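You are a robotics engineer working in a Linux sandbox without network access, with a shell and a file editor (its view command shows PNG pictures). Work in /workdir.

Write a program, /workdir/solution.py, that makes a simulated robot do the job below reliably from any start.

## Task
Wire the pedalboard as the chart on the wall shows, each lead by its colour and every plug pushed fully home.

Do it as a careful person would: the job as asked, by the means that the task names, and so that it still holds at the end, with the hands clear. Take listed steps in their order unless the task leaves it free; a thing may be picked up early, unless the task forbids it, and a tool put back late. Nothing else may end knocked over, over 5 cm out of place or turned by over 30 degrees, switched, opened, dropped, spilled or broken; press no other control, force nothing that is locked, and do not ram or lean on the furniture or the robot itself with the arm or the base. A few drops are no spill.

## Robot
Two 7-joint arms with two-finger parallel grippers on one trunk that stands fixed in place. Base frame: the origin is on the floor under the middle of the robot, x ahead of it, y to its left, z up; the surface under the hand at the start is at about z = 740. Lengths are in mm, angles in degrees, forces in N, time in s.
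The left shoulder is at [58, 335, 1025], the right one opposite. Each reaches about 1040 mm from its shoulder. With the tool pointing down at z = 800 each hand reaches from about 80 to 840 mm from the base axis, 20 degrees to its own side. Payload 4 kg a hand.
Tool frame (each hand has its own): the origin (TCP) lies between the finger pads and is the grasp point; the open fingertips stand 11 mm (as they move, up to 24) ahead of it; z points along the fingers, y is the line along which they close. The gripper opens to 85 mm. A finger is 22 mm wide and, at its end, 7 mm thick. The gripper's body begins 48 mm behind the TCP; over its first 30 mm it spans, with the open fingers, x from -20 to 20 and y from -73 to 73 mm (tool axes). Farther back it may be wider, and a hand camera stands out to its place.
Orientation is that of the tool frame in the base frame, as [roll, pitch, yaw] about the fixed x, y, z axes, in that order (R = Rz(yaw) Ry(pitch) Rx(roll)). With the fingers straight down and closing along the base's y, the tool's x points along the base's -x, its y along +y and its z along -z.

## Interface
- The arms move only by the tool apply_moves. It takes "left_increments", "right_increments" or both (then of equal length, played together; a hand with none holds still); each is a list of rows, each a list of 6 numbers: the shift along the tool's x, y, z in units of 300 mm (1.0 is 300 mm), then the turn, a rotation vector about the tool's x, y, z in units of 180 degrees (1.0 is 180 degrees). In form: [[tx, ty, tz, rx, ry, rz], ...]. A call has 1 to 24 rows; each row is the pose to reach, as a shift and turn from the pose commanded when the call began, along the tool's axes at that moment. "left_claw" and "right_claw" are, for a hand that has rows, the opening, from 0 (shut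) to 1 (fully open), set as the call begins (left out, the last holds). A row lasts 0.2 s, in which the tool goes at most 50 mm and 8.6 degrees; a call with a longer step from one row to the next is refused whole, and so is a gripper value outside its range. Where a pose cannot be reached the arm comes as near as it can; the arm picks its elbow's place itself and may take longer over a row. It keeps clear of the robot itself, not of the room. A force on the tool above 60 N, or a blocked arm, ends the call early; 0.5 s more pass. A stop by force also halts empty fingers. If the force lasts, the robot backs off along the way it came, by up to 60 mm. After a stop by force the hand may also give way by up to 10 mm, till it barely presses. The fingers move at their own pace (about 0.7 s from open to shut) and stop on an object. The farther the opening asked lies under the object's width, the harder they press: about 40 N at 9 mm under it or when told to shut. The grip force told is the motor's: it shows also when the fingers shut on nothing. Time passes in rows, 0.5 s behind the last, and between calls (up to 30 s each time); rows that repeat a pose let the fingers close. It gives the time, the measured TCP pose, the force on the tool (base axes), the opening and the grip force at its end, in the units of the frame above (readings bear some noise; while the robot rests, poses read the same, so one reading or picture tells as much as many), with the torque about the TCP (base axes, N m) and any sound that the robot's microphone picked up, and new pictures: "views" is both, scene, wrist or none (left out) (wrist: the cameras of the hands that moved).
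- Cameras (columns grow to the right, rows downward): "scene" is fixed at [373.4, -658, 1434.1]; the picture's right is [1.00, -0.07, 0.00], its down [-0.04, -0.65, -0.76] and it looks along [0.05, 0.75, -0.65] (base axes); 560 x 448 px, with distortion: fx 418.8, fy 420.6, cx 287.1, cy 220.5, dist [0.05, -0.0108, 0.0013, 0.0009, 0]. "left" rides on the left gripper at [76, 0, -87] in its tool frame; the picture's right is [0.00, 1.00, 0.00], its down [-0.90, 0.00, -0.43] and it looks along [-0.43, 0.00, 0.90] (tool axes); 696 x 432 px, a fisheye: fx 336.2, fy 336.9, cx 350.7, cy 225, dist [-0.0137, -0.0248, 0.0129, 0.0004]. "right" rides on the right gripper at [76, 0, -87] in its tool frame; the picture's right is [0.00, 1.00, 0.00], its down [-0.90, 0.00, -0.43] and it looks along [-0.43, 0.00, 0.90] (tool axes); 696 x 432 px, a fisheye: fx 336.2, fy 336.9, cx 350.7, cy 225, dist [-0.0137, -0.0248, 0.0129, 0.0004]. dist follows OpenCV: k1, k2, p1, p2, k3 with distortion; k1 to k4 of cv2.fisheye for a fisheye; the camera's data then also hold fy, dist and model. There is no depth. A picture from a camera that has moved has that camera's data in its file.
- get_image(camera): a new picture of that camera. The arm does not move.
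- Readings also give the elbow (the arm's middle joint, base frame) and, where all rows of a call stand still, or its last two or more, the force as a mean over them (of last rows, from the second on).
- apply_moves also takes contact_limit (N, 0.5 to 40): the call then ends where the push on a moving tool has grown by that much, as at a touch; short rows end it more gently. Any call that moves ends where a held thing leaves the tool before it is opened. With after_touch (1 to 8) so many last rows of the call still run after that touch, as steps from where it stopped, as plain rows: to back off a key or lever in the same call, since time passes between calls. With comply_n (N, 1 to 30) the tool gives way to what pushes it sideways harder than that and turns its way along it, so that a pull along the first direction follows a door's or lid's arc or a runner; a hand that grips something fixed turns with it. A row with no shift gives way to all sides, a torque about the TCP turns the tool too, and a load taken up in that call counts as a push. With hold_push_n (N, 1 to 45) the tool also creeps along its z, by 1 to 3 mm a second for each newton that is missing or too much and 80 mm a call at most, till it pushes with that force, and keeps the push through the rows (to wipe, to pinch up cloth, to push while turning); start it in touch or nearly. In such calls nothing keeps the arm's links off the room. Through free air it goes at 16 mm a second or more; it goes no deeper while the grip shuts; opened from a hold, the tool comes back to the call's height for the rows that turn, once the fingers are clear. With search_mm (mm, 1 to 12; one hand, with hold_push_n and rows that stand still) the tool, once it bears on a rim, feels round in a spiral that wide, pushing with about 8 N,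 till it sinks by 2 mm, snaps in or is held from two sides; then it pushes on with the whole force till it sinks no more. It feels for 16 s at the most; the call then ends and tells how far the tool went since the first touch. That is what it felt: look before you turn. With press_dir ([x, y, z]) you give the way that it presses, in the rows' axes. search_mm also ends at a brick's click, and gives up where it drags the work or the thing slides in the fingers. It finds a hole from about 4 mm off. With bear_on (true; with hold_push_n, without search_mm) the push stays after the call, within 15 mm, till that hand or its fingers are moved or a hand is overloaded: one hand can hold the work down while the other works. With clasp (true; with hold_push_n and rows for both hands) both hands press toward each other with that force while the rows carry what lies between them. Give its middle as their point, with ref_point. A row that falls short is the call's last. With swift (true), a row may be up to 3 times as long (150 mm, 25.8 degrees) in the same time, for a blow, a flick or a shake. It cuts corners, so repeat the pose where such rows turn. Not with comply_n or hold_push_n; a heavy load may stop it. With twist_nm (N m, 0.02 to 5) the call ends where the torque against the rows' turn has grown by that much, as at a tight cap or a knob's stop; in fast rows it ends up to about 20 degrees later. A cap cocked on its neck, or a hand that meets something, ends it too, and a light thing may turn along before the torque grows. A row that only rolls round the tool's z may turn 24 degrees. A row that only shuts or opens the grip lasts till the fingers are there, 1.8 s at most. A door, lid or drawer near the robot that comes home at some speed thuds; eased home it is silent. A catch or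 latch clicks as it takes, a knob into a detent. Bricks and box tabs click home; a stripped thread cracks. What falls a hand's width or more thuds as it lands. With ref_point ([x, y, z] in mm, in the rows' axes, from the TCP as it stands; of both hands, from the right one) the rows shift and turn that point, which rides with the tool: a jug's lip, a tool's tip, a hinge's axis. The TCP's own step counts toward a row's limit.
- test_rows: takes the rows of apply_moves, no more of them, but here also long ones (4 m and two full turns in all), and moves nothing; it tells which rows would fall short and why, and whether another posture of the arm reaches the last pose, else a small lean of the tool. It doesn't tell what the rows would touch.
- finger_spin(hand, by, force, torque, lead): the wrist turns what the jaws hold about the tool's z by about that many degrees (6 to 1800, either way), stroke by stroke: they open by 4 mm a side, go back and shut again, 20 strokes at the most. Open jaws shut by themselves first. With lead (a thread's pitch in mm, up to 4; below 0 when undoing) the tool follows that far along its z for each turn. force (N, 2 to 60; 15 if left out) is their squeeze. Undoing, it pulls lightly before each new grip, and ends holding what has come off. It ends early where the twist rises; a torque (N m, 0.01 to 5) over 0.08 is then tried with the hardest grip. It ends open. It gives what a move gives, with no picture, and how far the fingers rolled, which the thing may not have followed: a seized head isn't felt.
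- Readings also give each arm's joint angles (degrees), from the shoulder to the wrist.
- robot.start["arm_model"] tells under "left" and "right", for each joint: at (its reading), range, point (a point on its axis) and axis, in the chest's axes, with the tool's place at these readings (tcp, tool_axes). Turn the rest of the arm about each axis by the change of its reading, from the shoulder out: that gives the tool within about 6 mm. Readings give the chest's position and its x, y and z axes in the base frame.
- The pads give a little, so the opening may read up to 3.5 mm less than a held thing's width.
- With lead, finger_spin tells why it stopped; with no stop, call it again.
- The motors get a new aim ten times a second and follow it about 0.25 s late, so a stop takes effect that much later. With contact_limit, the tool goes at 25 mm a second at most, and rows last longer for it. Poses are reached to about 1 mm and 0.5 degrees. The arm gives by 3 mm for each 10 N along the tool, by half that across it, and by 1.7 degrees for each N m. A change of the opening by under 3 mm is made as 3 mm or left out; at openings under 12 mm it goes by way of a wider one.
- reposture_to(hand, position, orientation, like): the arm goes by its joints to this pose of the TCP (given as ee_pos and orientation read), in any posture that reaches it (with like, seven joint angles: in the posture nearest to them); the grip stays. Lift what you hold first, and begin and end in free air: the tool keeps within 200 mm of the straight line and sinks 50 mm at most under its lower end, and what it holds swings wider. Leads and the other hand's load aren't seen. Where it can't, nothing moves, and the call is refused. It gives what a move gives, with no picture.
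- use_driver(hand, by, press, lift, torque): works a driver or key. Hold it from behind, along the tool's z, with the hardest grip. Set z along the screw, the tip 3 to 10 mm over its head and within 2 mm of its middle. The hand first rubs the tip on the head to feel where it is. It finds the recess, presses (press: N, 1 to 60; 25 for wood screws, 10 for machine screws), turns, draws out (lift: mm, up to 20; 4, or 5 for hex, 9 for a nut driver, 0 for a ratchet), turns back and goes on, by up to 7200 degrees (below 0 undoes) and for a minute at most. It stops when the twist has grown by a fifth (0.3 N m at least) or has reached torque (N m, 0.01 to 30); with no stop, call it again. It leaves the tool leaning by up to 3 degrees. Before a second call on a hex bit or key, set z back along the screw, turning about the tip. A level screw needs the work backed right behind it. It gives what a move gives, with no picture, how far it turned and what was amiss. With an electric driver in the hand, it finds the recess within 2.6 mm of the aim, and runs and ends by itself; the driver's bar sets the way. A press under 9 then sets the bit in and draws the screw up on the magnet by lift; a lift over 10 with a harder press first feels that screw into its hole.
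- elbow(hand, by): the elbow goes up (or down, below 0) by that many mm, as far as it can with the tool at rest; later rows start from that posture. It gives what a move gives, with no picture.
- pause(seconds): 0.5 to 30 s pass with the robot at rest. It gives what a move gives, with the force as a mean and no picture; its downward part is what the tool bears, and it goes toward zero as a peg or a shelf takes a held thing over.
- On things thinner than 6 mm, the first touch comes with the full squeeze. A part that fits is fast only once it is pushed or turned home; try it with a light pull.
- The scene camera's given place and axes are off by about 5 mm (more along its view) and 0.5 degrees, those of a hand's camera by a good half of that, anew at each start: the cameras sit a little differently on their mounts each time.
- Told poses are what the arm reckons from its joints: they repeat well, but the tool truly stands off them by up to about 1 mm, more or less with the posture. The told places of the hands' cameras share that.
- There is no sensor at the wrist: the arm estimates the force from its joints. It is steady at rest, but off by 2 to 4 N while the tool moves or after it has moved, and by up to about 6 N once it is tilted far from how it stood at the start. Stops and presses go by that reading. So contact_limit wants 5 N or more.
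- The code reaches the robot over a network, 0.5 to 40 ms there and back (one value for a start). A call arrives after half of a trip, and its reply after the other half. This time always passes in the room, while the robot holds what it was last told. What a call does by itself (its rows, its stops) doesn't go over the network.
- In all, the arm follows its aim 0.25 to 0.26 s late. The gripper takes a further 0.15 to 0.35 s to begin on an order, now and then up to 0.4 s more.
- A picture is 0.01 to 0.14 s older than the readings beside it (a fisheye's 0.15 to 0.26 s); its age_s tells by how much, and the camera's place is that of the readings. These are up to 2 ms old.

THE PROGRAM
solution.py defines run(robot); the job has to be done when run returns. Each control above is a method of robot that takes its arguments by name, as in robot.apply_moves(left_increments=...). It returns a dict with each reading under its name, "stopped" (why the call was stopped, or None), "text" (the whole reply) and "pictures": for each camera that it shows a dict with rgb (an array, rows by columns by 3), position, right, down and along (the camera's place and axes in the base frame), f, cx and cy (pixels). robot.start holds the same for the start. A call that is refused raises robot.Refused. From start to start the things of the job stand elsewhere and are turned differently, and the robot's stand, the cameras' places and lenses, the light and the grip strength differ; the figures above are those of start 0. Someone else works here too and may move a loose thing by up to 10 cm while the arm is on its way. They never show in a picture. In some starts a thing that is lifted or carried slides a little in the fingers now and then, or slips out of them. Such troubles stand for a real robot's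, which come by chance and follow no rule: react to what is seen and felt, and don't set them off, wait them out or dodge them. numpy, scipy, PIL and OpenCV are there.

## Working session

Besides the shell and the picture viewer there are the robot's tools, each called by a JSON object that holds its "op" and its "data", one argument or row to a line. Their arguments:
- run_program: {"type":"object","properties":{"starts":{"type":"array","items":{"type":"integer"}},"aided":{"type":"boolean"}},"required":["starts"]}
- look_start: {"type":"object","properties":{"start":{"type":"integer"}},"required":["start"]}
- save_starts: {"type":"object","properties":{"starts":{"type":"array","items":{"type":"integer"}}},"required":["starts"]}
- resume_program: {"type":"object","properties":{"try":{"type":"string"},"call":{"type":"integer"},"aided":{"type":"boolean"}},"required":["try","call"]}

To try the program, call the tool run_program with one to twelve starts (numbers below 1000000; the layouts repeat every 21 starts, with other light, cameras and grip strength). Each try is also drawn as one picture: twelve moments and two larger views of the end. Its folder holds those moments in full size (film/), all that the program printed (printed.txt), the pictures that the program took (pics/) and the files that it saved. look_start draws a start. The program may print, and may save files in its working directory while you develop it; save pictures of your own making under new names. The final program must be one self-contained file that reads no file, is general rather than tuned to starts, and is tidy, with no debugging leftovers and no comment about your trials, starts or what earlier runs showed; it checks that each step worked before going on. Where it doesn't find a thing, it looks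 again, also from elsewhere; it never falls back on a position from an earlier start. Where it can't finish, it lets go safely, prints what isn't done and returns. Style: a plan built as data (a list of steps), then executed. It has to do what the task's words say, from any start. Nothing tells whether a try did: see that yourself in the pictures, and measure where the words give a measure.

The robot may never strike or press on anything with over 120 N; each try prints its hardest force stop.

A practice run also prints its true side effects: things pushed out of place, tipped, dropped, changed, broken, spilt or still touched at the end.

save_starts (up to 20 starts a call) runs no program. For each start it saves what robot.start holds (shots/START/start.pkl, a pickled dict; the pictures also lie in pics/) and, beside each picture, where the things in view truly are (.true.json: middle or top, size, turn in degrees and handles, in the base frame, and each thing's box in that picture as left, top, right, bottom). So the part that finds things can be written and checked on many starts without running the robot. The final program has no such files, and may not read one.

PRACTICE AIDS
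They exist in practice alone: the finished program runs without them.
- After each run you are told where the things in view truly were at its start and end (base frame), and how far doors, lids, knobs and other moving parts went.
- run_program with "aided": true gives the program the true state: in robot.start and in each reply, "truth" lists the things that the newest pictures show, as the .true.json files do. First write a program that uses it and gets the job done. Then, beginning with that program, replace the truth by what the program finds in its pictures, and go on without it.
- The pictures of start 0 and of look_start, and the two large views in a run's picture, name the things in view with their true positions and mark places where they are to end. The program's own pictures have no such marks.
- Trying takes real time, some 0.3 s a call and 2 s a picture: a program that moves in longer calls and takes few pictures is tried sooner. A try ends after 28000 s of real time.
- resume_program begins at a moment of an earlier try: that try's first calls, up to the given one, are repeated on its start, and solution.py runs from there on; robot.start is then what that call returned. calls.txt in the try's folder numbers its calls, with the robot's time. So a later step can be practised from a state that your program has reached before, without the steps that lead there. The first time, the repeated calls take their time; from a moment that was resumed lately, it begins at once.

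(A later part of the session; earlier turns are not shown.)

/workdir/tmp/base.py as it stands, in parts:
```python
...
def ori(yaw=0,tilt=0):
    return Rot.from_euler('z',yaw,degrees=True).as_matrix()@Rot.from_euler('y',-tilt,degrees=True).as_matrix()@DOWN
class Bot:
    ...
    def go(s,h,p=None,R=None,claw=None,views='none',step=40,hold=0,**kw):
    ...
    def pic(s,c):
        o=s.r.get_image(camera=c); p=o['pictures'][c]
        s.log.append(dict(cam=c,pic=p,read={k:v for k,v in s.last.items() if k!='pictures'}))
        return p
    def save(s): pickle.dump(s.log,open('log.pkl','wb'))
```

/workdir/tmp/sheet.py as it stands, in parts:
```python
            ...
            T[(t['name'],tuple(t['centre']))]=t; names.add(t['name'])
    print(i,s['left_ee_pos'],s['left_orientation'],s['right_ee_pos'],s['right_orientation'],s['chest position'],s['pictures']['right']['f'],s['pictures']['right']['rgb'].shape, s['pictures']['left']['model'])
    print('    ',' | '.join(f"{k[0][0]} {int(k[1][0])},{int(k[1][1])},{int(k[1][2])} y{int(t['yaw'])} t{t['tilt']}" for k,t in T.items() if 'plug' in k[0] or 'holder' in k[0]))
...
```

View /workdir/tmp/a.png

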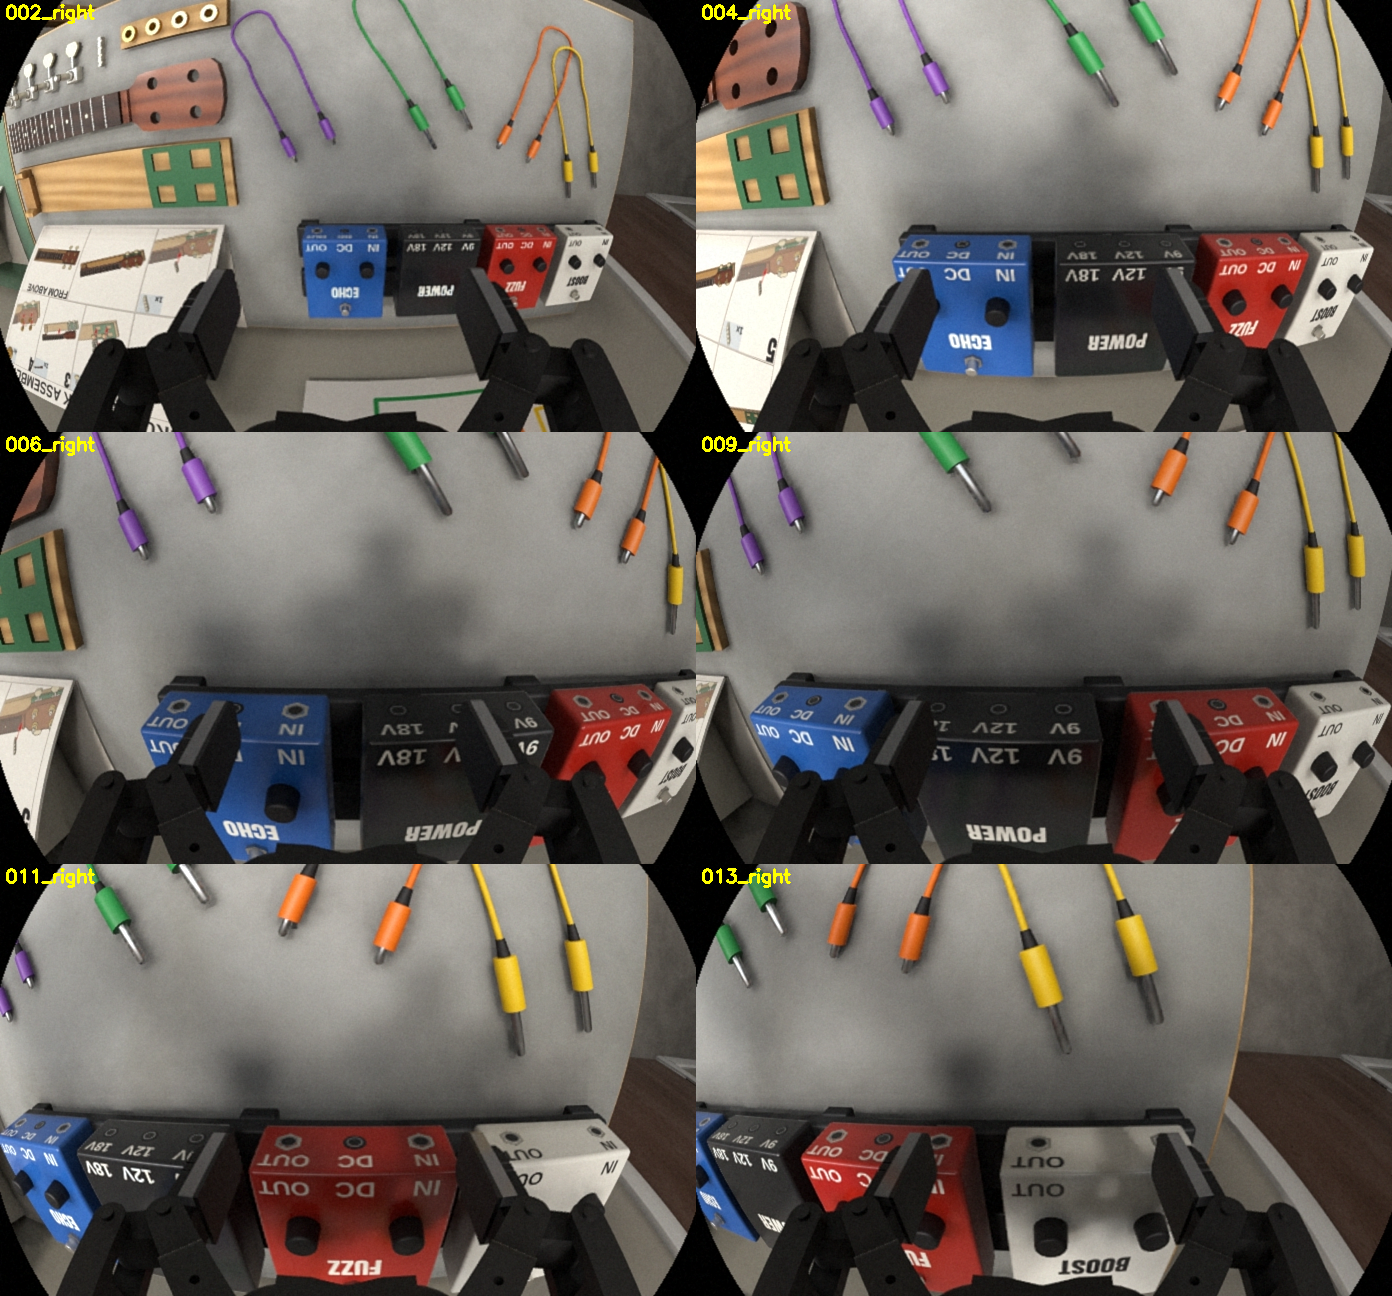

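View /workdir/tmp/b.png

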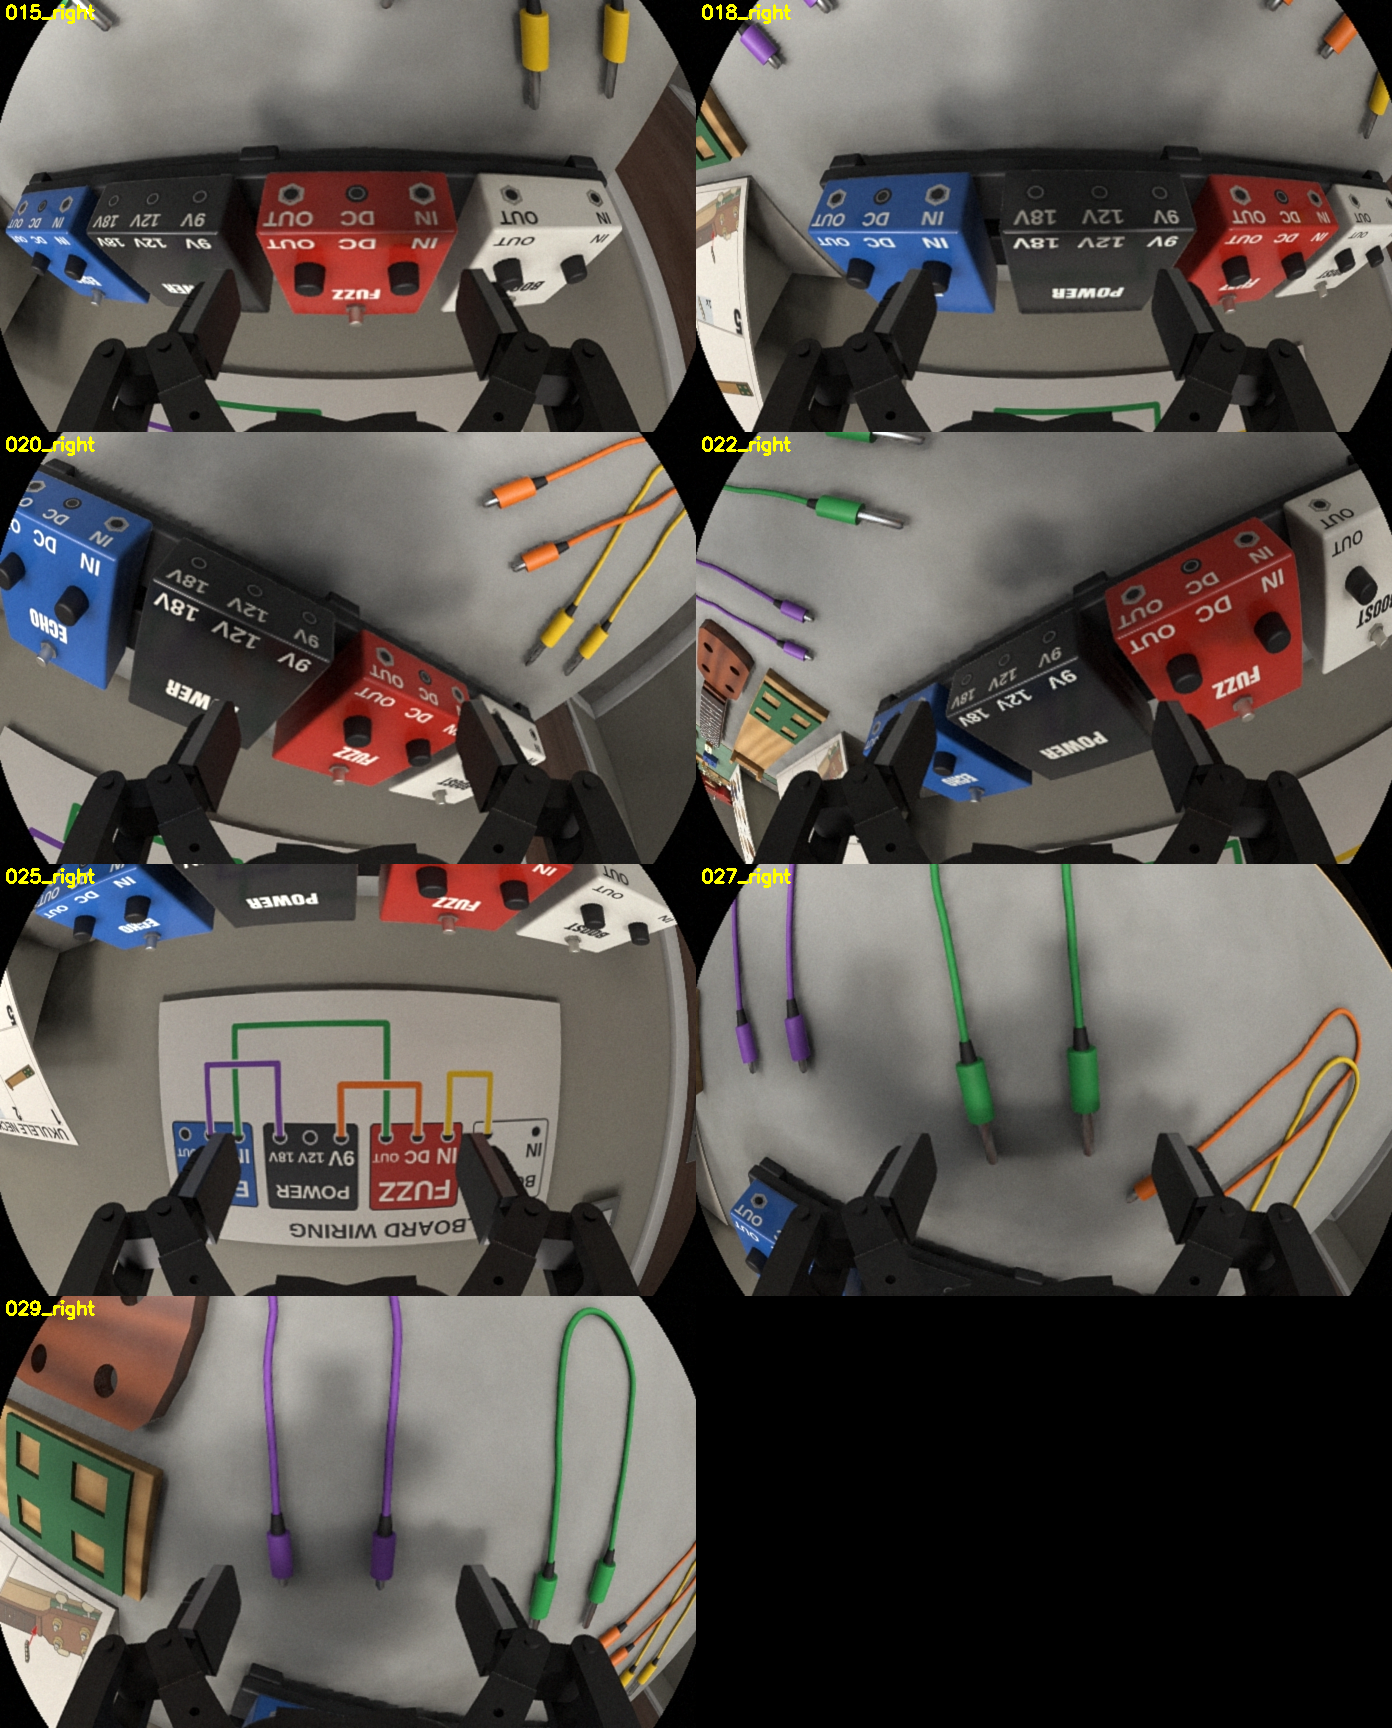

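```bash
cd /workdir; cat > tmp/cam.py <<'E'
import numpy as np, cv2, pickle, json
from scipy.spatial.transform import Rotation as Rot
class Cam:
    def __init__(s,p,corr=None):
        s.rgb=p['rgb']; s.p=np.array(p['position'],float)
        R=np.array([p['right'],p['down'],p['along']],float).T
        u,_,vt=np.linalg.svd(R); s.R=u@vt
        s.fx,s.fy,s.cx,s.cy=p['f'],p['fy'],p['cx'],p['cy']; s.k=np.array(p['dist']); s.model=p['model']
        if corr is not None:
            s.p=s.p+s.R@corr[:3]; s.R=s.R@Rot.from_rotvec(corr[3:6],degrees=True).as_matrix()
    def proj(s,X):
        c=(np.asarray(X,float)-s.p)@s.R
        if s.model=='fisheye':
            r=np.hypot(c[...,0],c[...,1])+1e-9; t=np.arctan2(r,c[...,2]); t2=t*t; k=s.k
            d=t*(1+t2*(k[0]+t2*(k[1]+t2*(k[2]+t2*k[3]))))/r
            return np.stack([s.cx+s.fx*d*c[...,0],s.cy+s.fy*d*c[...,1]],-1)
        x,y=c[...,0]/c[...,2],c[...,1]/c[...,2]; r2=x*x+y*y; k=s.k
        d=1+r2*(k[0]+r2*(k[1]+r2*k[4]))
        return np.stack([s.cx+s.fx*(x*d+2*k[2]*x*y+k[3]*(r2+2*x*x)),s.cy+s.fy*(y*d+k[2]*(r2+2*y*y)+2*k[3]*x*y)],-1)
    def ray(s,uv):
        uv=np.asarray(uv,float); x=(uv[...,0]-s.cx)/s.fx; y=(uv[...,1]-s.cy)/s.fy
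        d=np.hypot(x,y)+1e-12; t=d.copy(); k=s.k
        for _ in range(10):
            t2=t*t; t=d/(1+t2*(k[0]+t2*(k[1]+t2*(k[2]+t2*k[3]))))
        return np.stack([np.sin(t)*x/d,np.sin(t)*y/d,np.cos(t)],-1)@s.R.T
    def rect(s,o,a,b,ra,rb,res):
        A,B=np.meshgrid(np.arange(*ra,res),np.arange(*rb,res))
        uv=s.proj(np.array(o)+A[...,None]*np.array(a)+B[...,None]*np.array(b)).astype(np.float32)
        return cv2.remap(s.rgb,uv[...,0],uv[...,1],cv2.INTER_CUBIC)
def tri(cs,uvs):
    A=0;b=0
    for c,uv in zip(cs,uvs):
        d=c.ray(uv); M=np.eye(3)-np.outer(d,d); A=A+M; b=b+M@c.p
    return np.linalg.solve(A,b)
def load(f):
    p=json.load(open(f[:-4]+'.json')); p['rgb']=cv2.imread(f)[:,:,::-1].copy(); return p
def show(f,im): cv2.imwrite(f,im[:,:,::-1] if im.ndim==3 else im)
E
cat > tmp/m1.py <<'E'
import sys; sys.path.insert(0,'tmp')
from cam import *
C=lambda n:Cam(load(f'runs/003_start0/pics/{n:03d}_right.png'))
print('FUZZ DC',tri([C(11),C(15),C(22),C(18)],[(354,1142-864),(356,193),(1190-696,566-432),(1282-696,197)]))
print('FUZZ OUT',tri([C(11),C(15),C(22),C(18)],[(288,1142-864),(291,194),(1133-696,594-432),(1239-696,194)]))
print('ECHO IN',tri([C(6),C(18),C(20),C(15)],[(293,710-432),(937-696,194),(118,523-432),(66,204)]))
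print('top corner',tri([C(11),C(15),C(18)],[(252,1173-864),(258,232),(1197-696,229)]))
for i in range(0):pass
ims=[C(n).rect([590,0,780],[0,-1,0],[0,0,-1],(-250,200),(-35,45),.3) for n in (11,15,18,20,22)]
show('tmp/a.png',np.vstack(ims))
L=pickle.load(open('runs/003_start0/log.pkl','rb'))
for l in L[:-1]:
    c=Cam(l['pic']); r=l['read']; R=Rot.from_euler('xyz',r['right_orientation'],degrees=True).as_matrix()
    print(np.round(R.T@(c.p-r['right_ee_pos']),2),np.round(Rot.from_matrix(R.T@c.R).as_euler('xyz',degrees=True),2),l['pic']['age_s'],l['pic']['position'])
for i in range(21):
    s=pickle.load(open(f'shots/{i}/start.pkl','rb'))
    print(i,[(s['pictures'][h]['f'],s['pictures'][h]['cx'],s['pictures'][h]['cy'],s['pictures'][h]['dist'][0]) for h in ('left','right')])
E
python3 tmp/m1.py
```

```text
FUZZ DC [538.62897599  71.79088343 780.52257586]
FUZZ OUT [539.87823787  38.75024659 779.07991211]
ECHO IN [ 539.84268461 -128.26509387  779.83359008]
top corner [559.68132651  17.22080626 787.39082183]
[ 76.    0.3 -87.7] [-2.549e+01 -6.000e-02  9.011e+01] 0.186 [424.  -99.9 987.6]
[ 76.5   0.2 -87.4] [-2.550e+01 -7.000e-02  9.007e+01] 0.178 [443.5 -99.9 917.6]
[ 76.1   0.1 -87.8] [-2.550e+01 -7.000e-02  9.008e+01] 0.18 [443.8 -19.7 917.6]
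[ 76.5   0.3 -87.4] [-2.552e+01 -5.000e-02  9.010e+01] 0.204 [443.8  70.5 917.6]
[ 75.85   0.1  -87.63] [-25.5  -0.   90.1] 0.205 [444.3 160.  918.3]
[ 7.596e+01 -7.000e-02 -8.737e+01] [-25.54  -0.13  90.01] 0.199 [410.3  69.9 887.8]
[ 7.610e+01  3.000e-02 -8.733e+01] [-25.52  -0.14  90.09] 0.19 [410.5 -70.4 887.8]
[ 76.13  -0.11 -87.44] [-2.547e+01 -2.000e-02  9.002e+01] 0.191 [437.3 -58.6 916.2]
[ 75.94   0.12 -87.34] [-2.551e+01 -4.000e-02  9.008e+01] 0.18 [437.   58.  916.6]
[ 75.48   0.1  -86.93] [-2.546e+01 -8.000e-02  8.999e+01] 0.18 [4.128e+02 7.000e-01 9.087e+02]
[ 7.616e+01  3.000e-02 -8.763e+01] [-2.545e+01 -6.000e-02  9.013e+01] 0.205 [331.1 -72.3 888.3]
[ 76.26   0.17 -87.63] [-2.548e+01 -7.000e-02  9.004e+01] 0.196 [ 350.6 -232.7  888. ]
0 [(336.2, 350.7, 225.0, np.float64(-0.0137)), (336.2, 350.7, 225.0, np.float64(-0.0137))]
1 [(336.2, 350.7, 225.0, np.float64(-0.0137)), (336.2, 350.7, 225.0, np.float64(-0.0137))]
2 [(336.2, 350.7, 225.0, np.float64(-0.0137)), (336.2, 350.7, 225.0, np.float64(-0.0137))]
3 [(336.2, 350.7, 225.0, np.float64(-0.0137)), (336.2, 350.7, 225.0, np.float64(-0.0137))]
4 [(336.2, 350.7, 225.0, np.float64(-0.0137)), (336.2, 350.7, 225.0, np.float64(-0.0137))]
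5 [(336.2, 350.7, 225.0, np.float64(-0.0137)), (336.2, 350.7, 225.0, np.float64(-0.0137))]
6 [(336.2, 350.7, 225.0, np.float64(-0.0137)), (336.2, 350.7, 225.0, np.float64(-0.0137))]
7 [(336.2, 350.7, 225.0, np.float64(-0.0137)), (336.2, 350.7, 225.0, np.float64(-0.0137))]
8 [(336.2, 350.7, 225.0, np.float64(-0.0137)), (336.2, 350.7, 225.0, np.float64(-0.0137))]
9 [(336.2, 350.7, 225.0, np.float64(-0.0137)), (336.2, 350.7, 225.0, np.float64(-0.0137))]
10 [(336.2, 350.7, 225.0, np.float64(-0.0137)), (336.2, 350.7, 225.0, np.float64(-0.0137))]
11 [(336.2, 350.7, 225.0, np.float64(-0.0137)), (336.2, 350.7, 225.0, np.float64(-0.0137))]
12 [(336.2, 350.7, 225.0, np.float64(-0.0137)), (336.2, 350.7, 225.0, np.float64(-0.0137))]
13 [(336.2, 350.7, 225.0, np.float64(-0.0137)), (336.2, 350.7, 225.0, np.float64(-0.0137))]
14 [(336.2, 350.7, 225.0, np.float64(-0.0137)), (336.2, 350.7, 225.0, np.float64(-0.0137))]
15 [(336.2, 350.7, 225.0, np.float64(-0.0137)), (336.2, 350.7, 225.0, np.float64(-0.0137))]
16 [(336.2, 350.7, 225.0, np.float64(-0.0137)), (336.2, 350.7, 225.0, np.float64(-0.0137))]
17 [(336.2, 350.7, 225.0, np.float64(-0.0137)), (336.2, 350.7, 225.0, np.float64(-0.0137))]
18 [(336.2, 350.7, 225.0, np.float64(-0.0137)), (336.2, 350.7, 225.0, np.float64(-0.0137))]
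19 [(336.2, 350.7, 225.0, np.float64(-0.0137)), (336.2, 350.7, 225.0, np.float64(-0.0137))]
20 [(336.2, 350.7, 225.0, np.float64(-0.0137)), (336.2, 350.7, 225.0, np.float64(-0.0137))]
```

View /workdir/tmp/a.png

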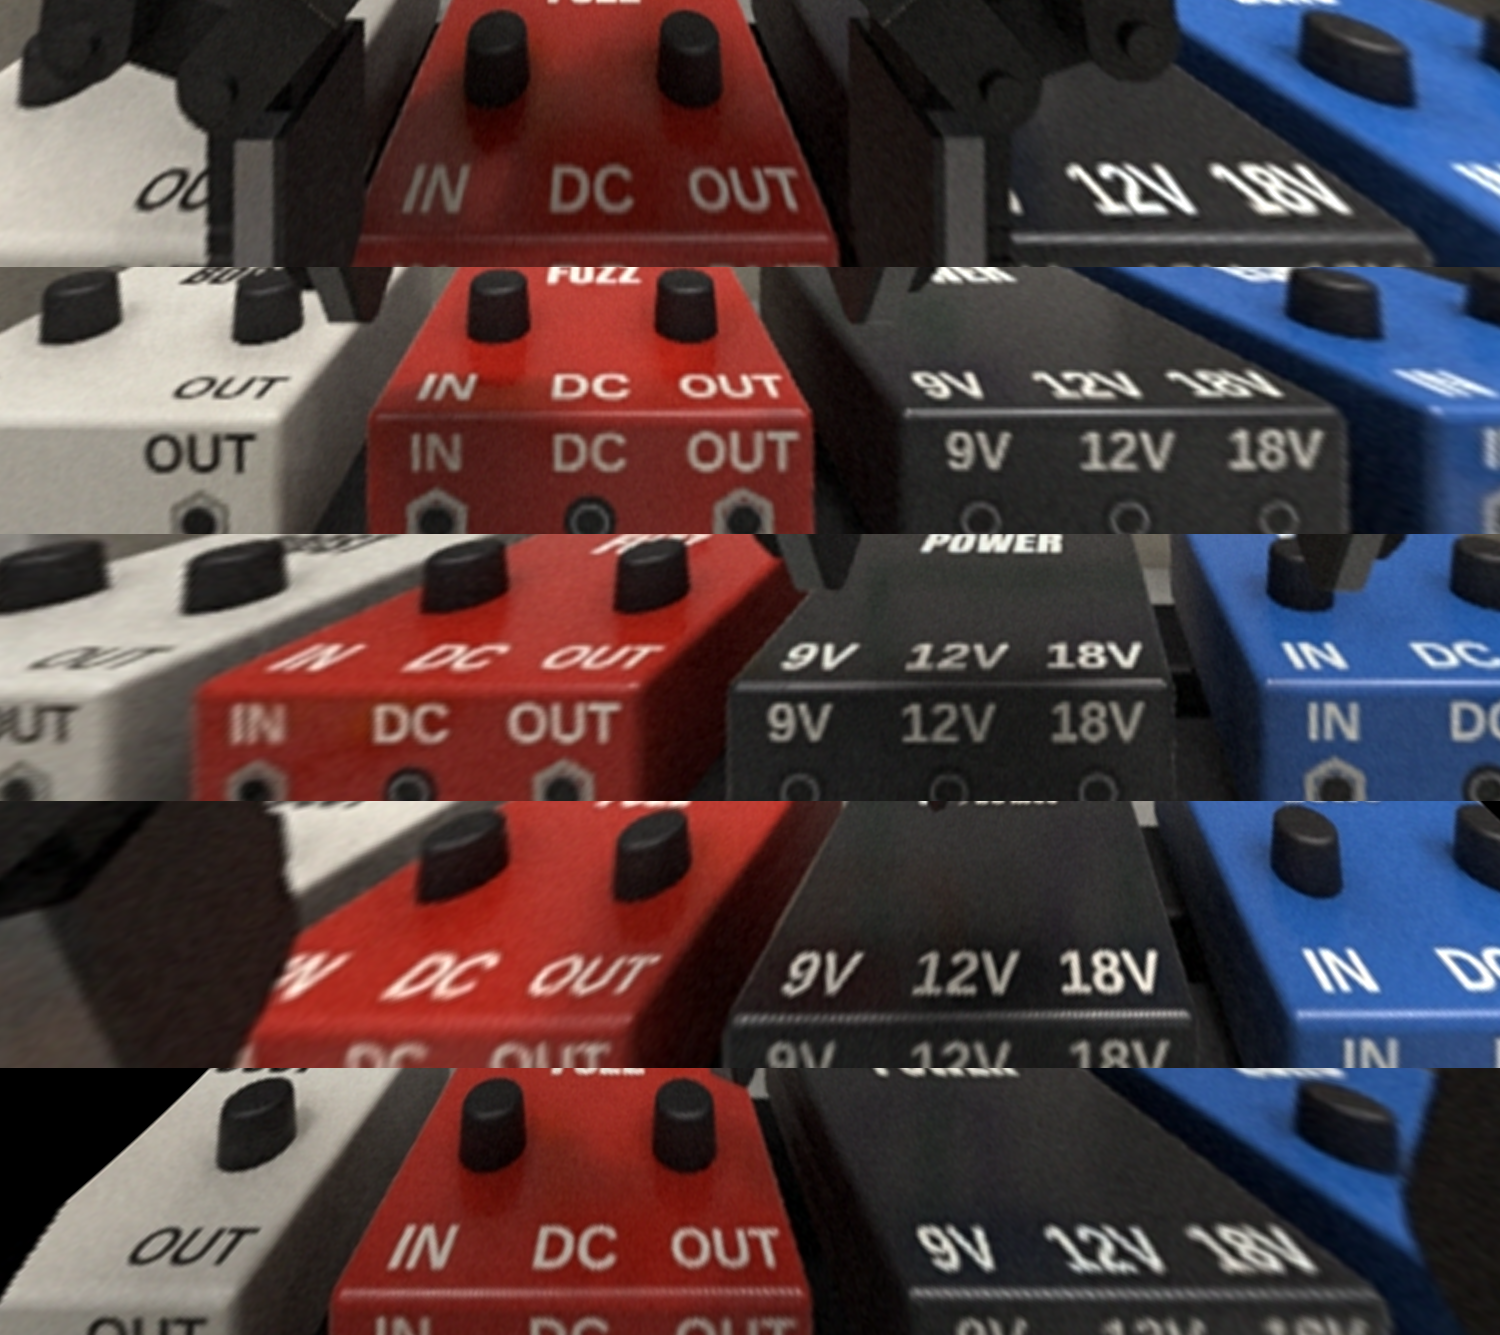

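```bash
cd /workdir; cat > tmp/m1.py <<'E'
import sys; sys.path.insert(0,'tmp')
from cam import *
C=lambda n:Cam(load(f'runs/003_start0/pics/{n:03d}_right.png'))
ims=[C(n).rect([539.5,0,780],[0,-1,0],[0,0,-1],(-290,240),(-35,45),1/3) for n in (15,18,20,22)]
ims+= [C(n).rect([539.5,0,808],[0,-1,0],[-1,0,0],(-290,240),(-130,20),1/3) for n in (4,)]
show('tmp/a.png',np.vstack(ims))
ims=[cv2.resize(C(15).rgb[165:255,250:470],None,fx=6,fy=6,interpolation=cv2.INTER_CUBIC),cv2.resize(C(18).rgb[165:255,160:380],None,fx=6,fy=6,interpolation=cv2.INTER_CUBIC)]
show('tmp/b.png',np.vstack(ims))
E
python3 tmp/m1.py
```

```text
(no output)
```

View /workdir/tmp/a.png

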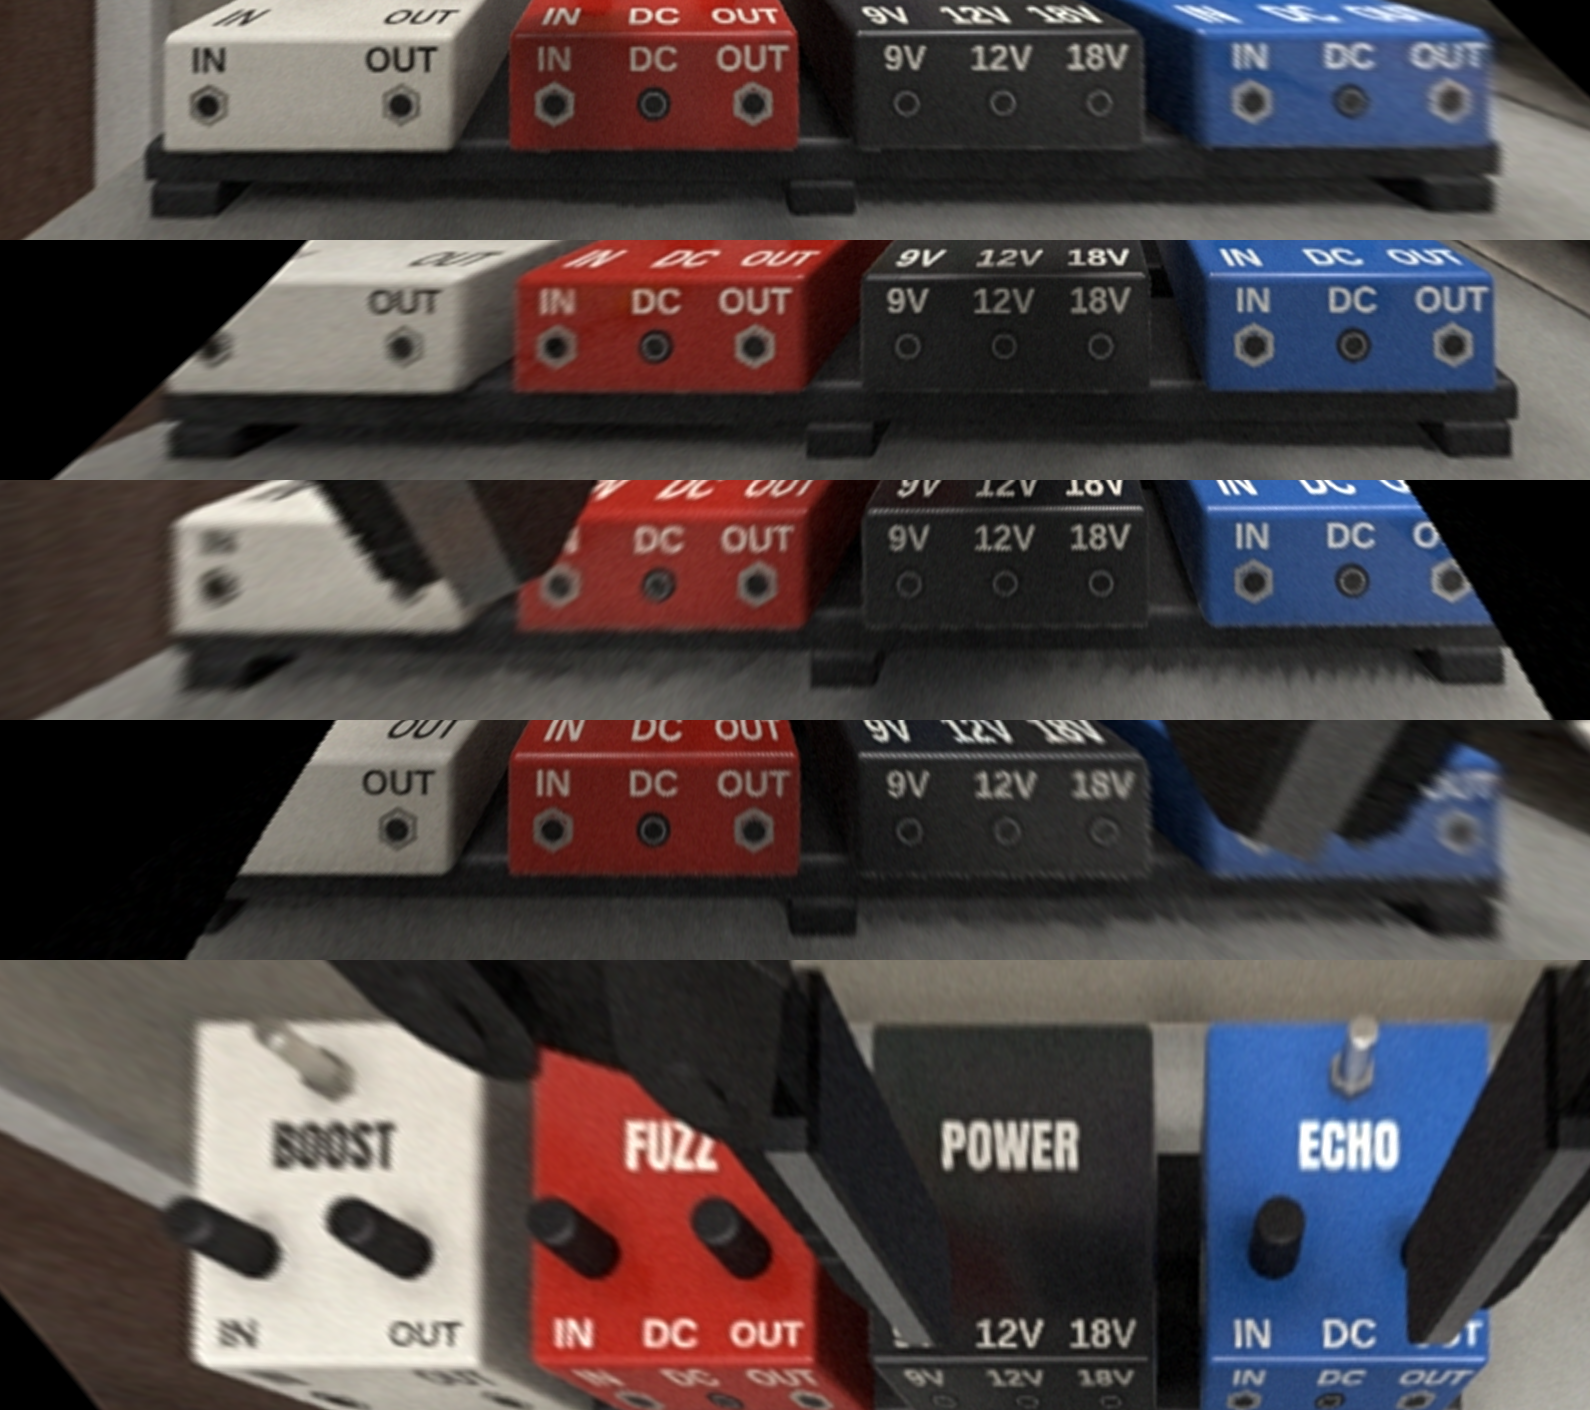

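View /workdir/tmp/b.png

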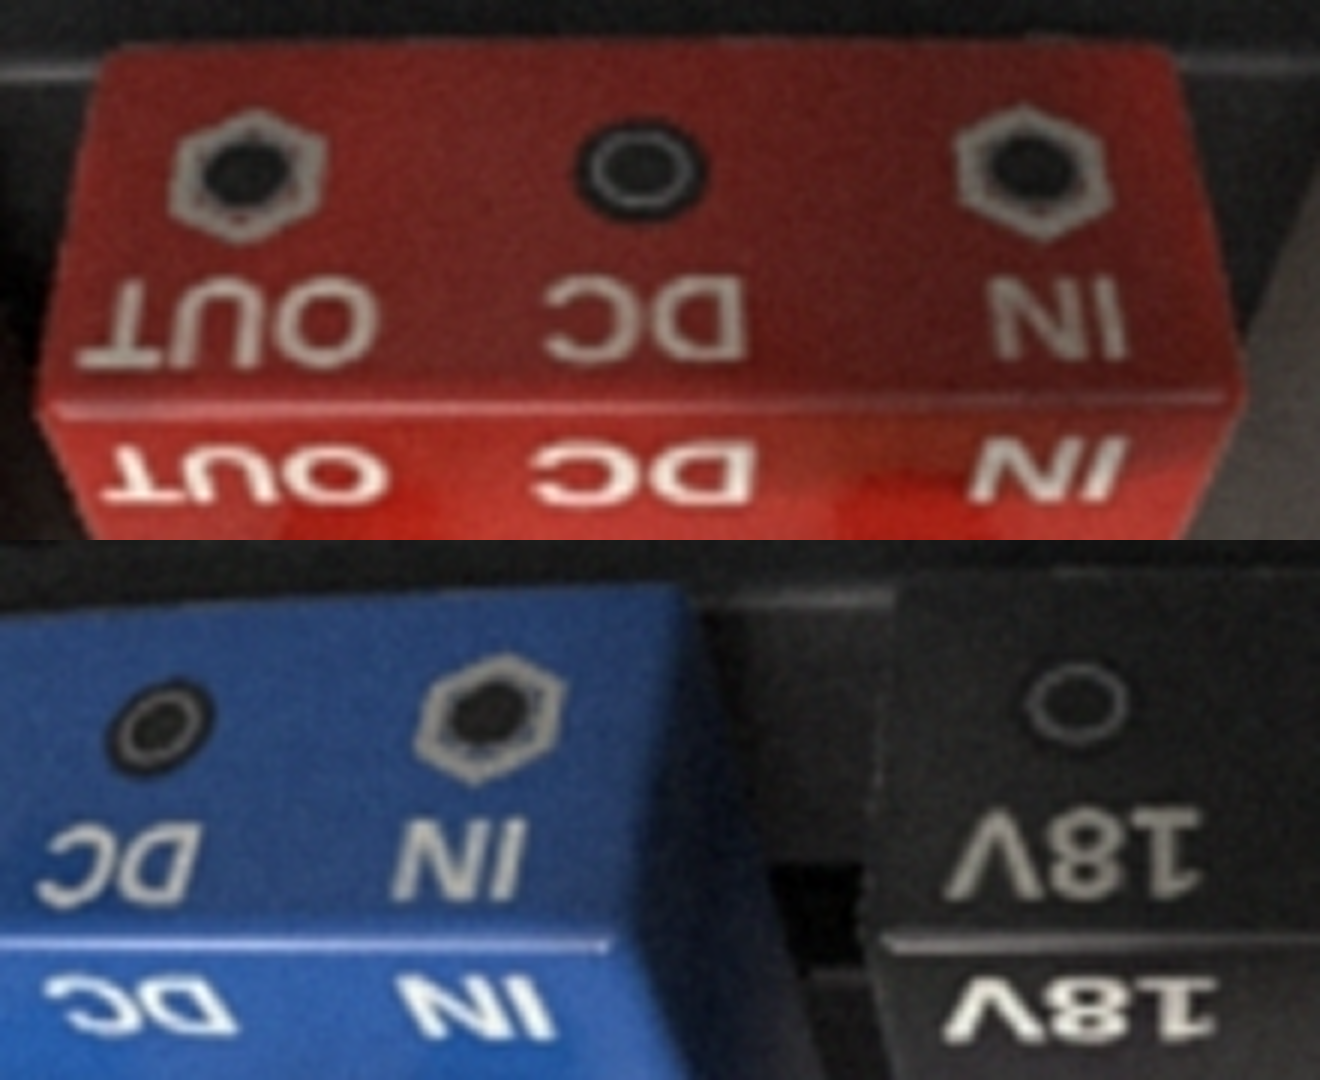

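```bash
cd /workdir; cat > tmp/m1.py <<'E'
import sys; sys.path.insert(0,'tmp')
from cam import *
ims=[]
for i in range(21):
    s=pickle.load(open(f'shots/{i}/start.pkl','rb'))
    a,b=[Cam(s['pictures'][h]).rect([0,0,803],[0,-1,0],[-1,0,0],(-420,340),(-780,-480),1.5) for h in ('left','right')]
    m=int((420-(s['left_ee_pos'][1]+s['right_ee_pos'][1])/2)/1.5)
    im=np.hstack([a[:,:m],b[:,m:]]).copy()
    for x in range(500,780,50): cv2.line(im,(0,int((780-x)/1.5)),(12,int((780-x)/1.5)),(255,255,0)); cv2.putText(im,str(x),(14,int((780-x)/1.5)+4),0,.3,(255,255,0))
    cv2.putText(im,str(i),(470,20),0,.6,(0,255,255),2)
    ims.append(im)
show('tmp/a.png',np.vstack([np.hstack(ims[i:i+3]) for i in range(0,21,3)]))
E
python3 tmp/m1.py
```

```text
(no output)
```

View /workdir/tmp/a.png

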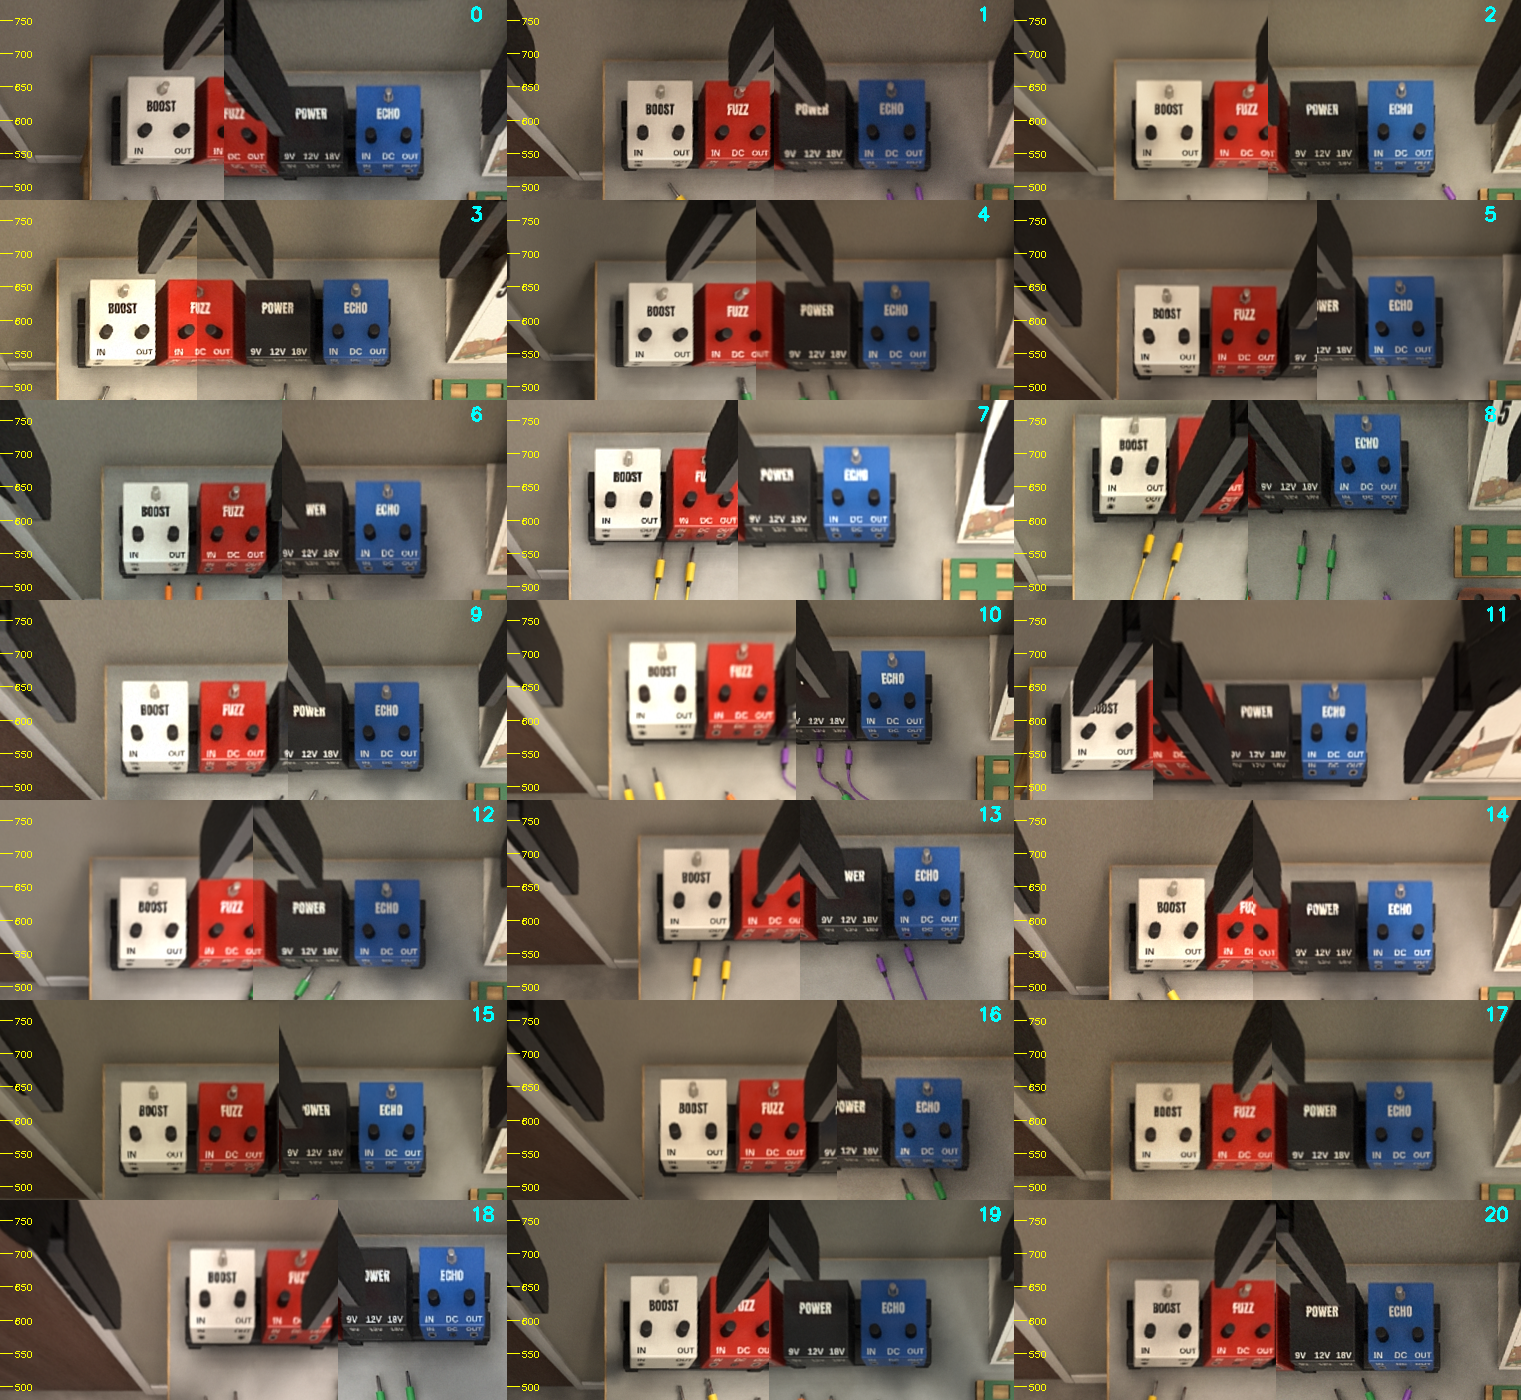

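```bash
cd /workdir; cat > tmp/lib0.py <<'E'
import numpy as np, cv2, pickle, time
from scipy.spatial.transform import Rotation as Rot
from scipy.optimize import least_squares
np.set_printoptions(suppress=True,precision=2,linewidth=160)
exec(open('/workdir/tmp/cam.py').read())
def find_board(views):
    res=2.;best=None
    for yaw in range(-20,21,2):
        c,s=np.cos(np.radians(yaw)),np.sin(np.radians(yaw)); f=np.array([c,s,0]); l=np.array([-s,c,0])
        red=blue=0
        for v in views:
            im=v.rect([0,0,803],l,f,(-700,700),(300,950),res).astype(np.float32)+8
            r,g,b=im[...,0],im[...,1],im[...,2]
            red=red+((r>2*g)&(r>2*b)&(g<1.5*b)); blue=blue+((b>1.6*r)&(b>1.2*g))
        def score(m):
            m=m.astype(np.float32); i=cv2.boxFilter(m,-1,(48,57),normalize=False); o=cv2.boxFilter(m,-1,(60,69),normalize=False)
            return np.maximum(i-(o-i)*.5,0)/(48*57)
        S=np.sqrt(score(red)[:,116:]*score(blue)[:,:-116])
        j,i=np.unravel_index(S.argmax(),S.shape)
        if best is None or S[j,i]>best[0]:
            best=(S[j,i],(300+j*res-57)*f+(-700+i*res+174)*l,yaw)
    return best
E
cat > tmp/m1.py <<'E'
exec(open('/workdir/tmp/lib0.py').read())
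for i in range(21):
    s=pickle.load(open(f'shots/{i}/start.pkl','rb'))
    print(i,find_board([Cam(s['pictures'][h]) for h in ('left','right')]))
E
python3 tmp/m1.py
cat tmp/lib0.py tmp/base.py > solution.py; cat >> solution.py <<'E'
def run(robot):
    b=Bot(robot); t0=time.time()
    sc,o,yaw=find_board([Cam(robot.start['pictures'][h]) for h in ('left','right')])
    park={'left':[400,450,1000],'right':[400,-400,1000]}
    for h in park: b.go(h,park[h],ori())
    for h,sg in (('left',1),('right',-1)):
        for p,y,t in [([-70,110,870],0,30),([-70,0,870],0,30),([-110,60,830],0,25),([-70,60,850],35,20),([-70,60,850],-35,20),([-60,60,800],0,0),([-60,120,800],0,15),([-60,0,800],0,15),([-120,60,900],0,45),([-100,60,950],0,0)]:
            b.go(h,o+np.array(p)*[1,sg,1],ori(y,t),hold=1); b.pic(h)
        b.go(h,o+np.array([-150,60*sg,850]),ori(0,0),hold=1); b.pic(h)
        for c in (14/85,0.): b.go(h,claw=c,hold=5); b.pic(h)
        b.go(h,o+np.array([-150,60*sg,1000]),ori(0,0),claw=1)
        b.go(h,park[h],ori())
    b.save(); print(o,time.time()-t0)
E
```

```text
0 (np.float32(1.3563412), array([543.,  14.,   0.]), 0)
1 (np.float32(1.414934), array([539.,  20.,   0.]), 0)
2 (np.float32(1.2527821), array([539.,  18.,   0.]), 0)
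3 (np.float32(1.2962655), array([543.,  62.,   0.]), 0)
4 (np.float32(1.3157607), array([539.,  14.,   0.]), 0)
5 (np.float32(1.3233497), array([543.,  18.,   0.]), 0)
6 (np.float32(1.4706508), array([541.,  14.,   0.]), 0)
7 (np.float32(1.2474172), array([577.49,  70.46,   0.  ]), 4)
8 (np.float32(1.070853), array([639.,  70.,   0.]), 0)
9 (np.float32(1.4838228), array([543.,  14.,   0.]), 0)
10 (np.float32(1.3474778), array([589.,  16.,   0.]), 0)
11 (np.float32(1.0931033), array([541., 116.,   0.]), 0)
12 (np.float32(1.4665731), array([545.,  16.,   0.]), 0)
13 (np.float32(1.3134091), array([589., -32.,   0.]), 0)
14 (np.float32(1.2939281), array([531.24,  15.09,   0.  ]), 4)
15 (np.float32(1.2544074), array([541.,  12.,   0.]), 0)
16 (np.float32(1.2578534), array([545., -34.,   0.]), 0)
17 (np.float32(1.2041135), array([537.,  22.,   0.]), 0)
18 (np.float32(1.2870343), array([589., -80.,   0.]), 0)
19 (np.float32(1.3964826), array([543.,  16.,   0.]), 0)
20 (np.float32(1.3783568), array([541.,  18.,   0.]), 0)
```

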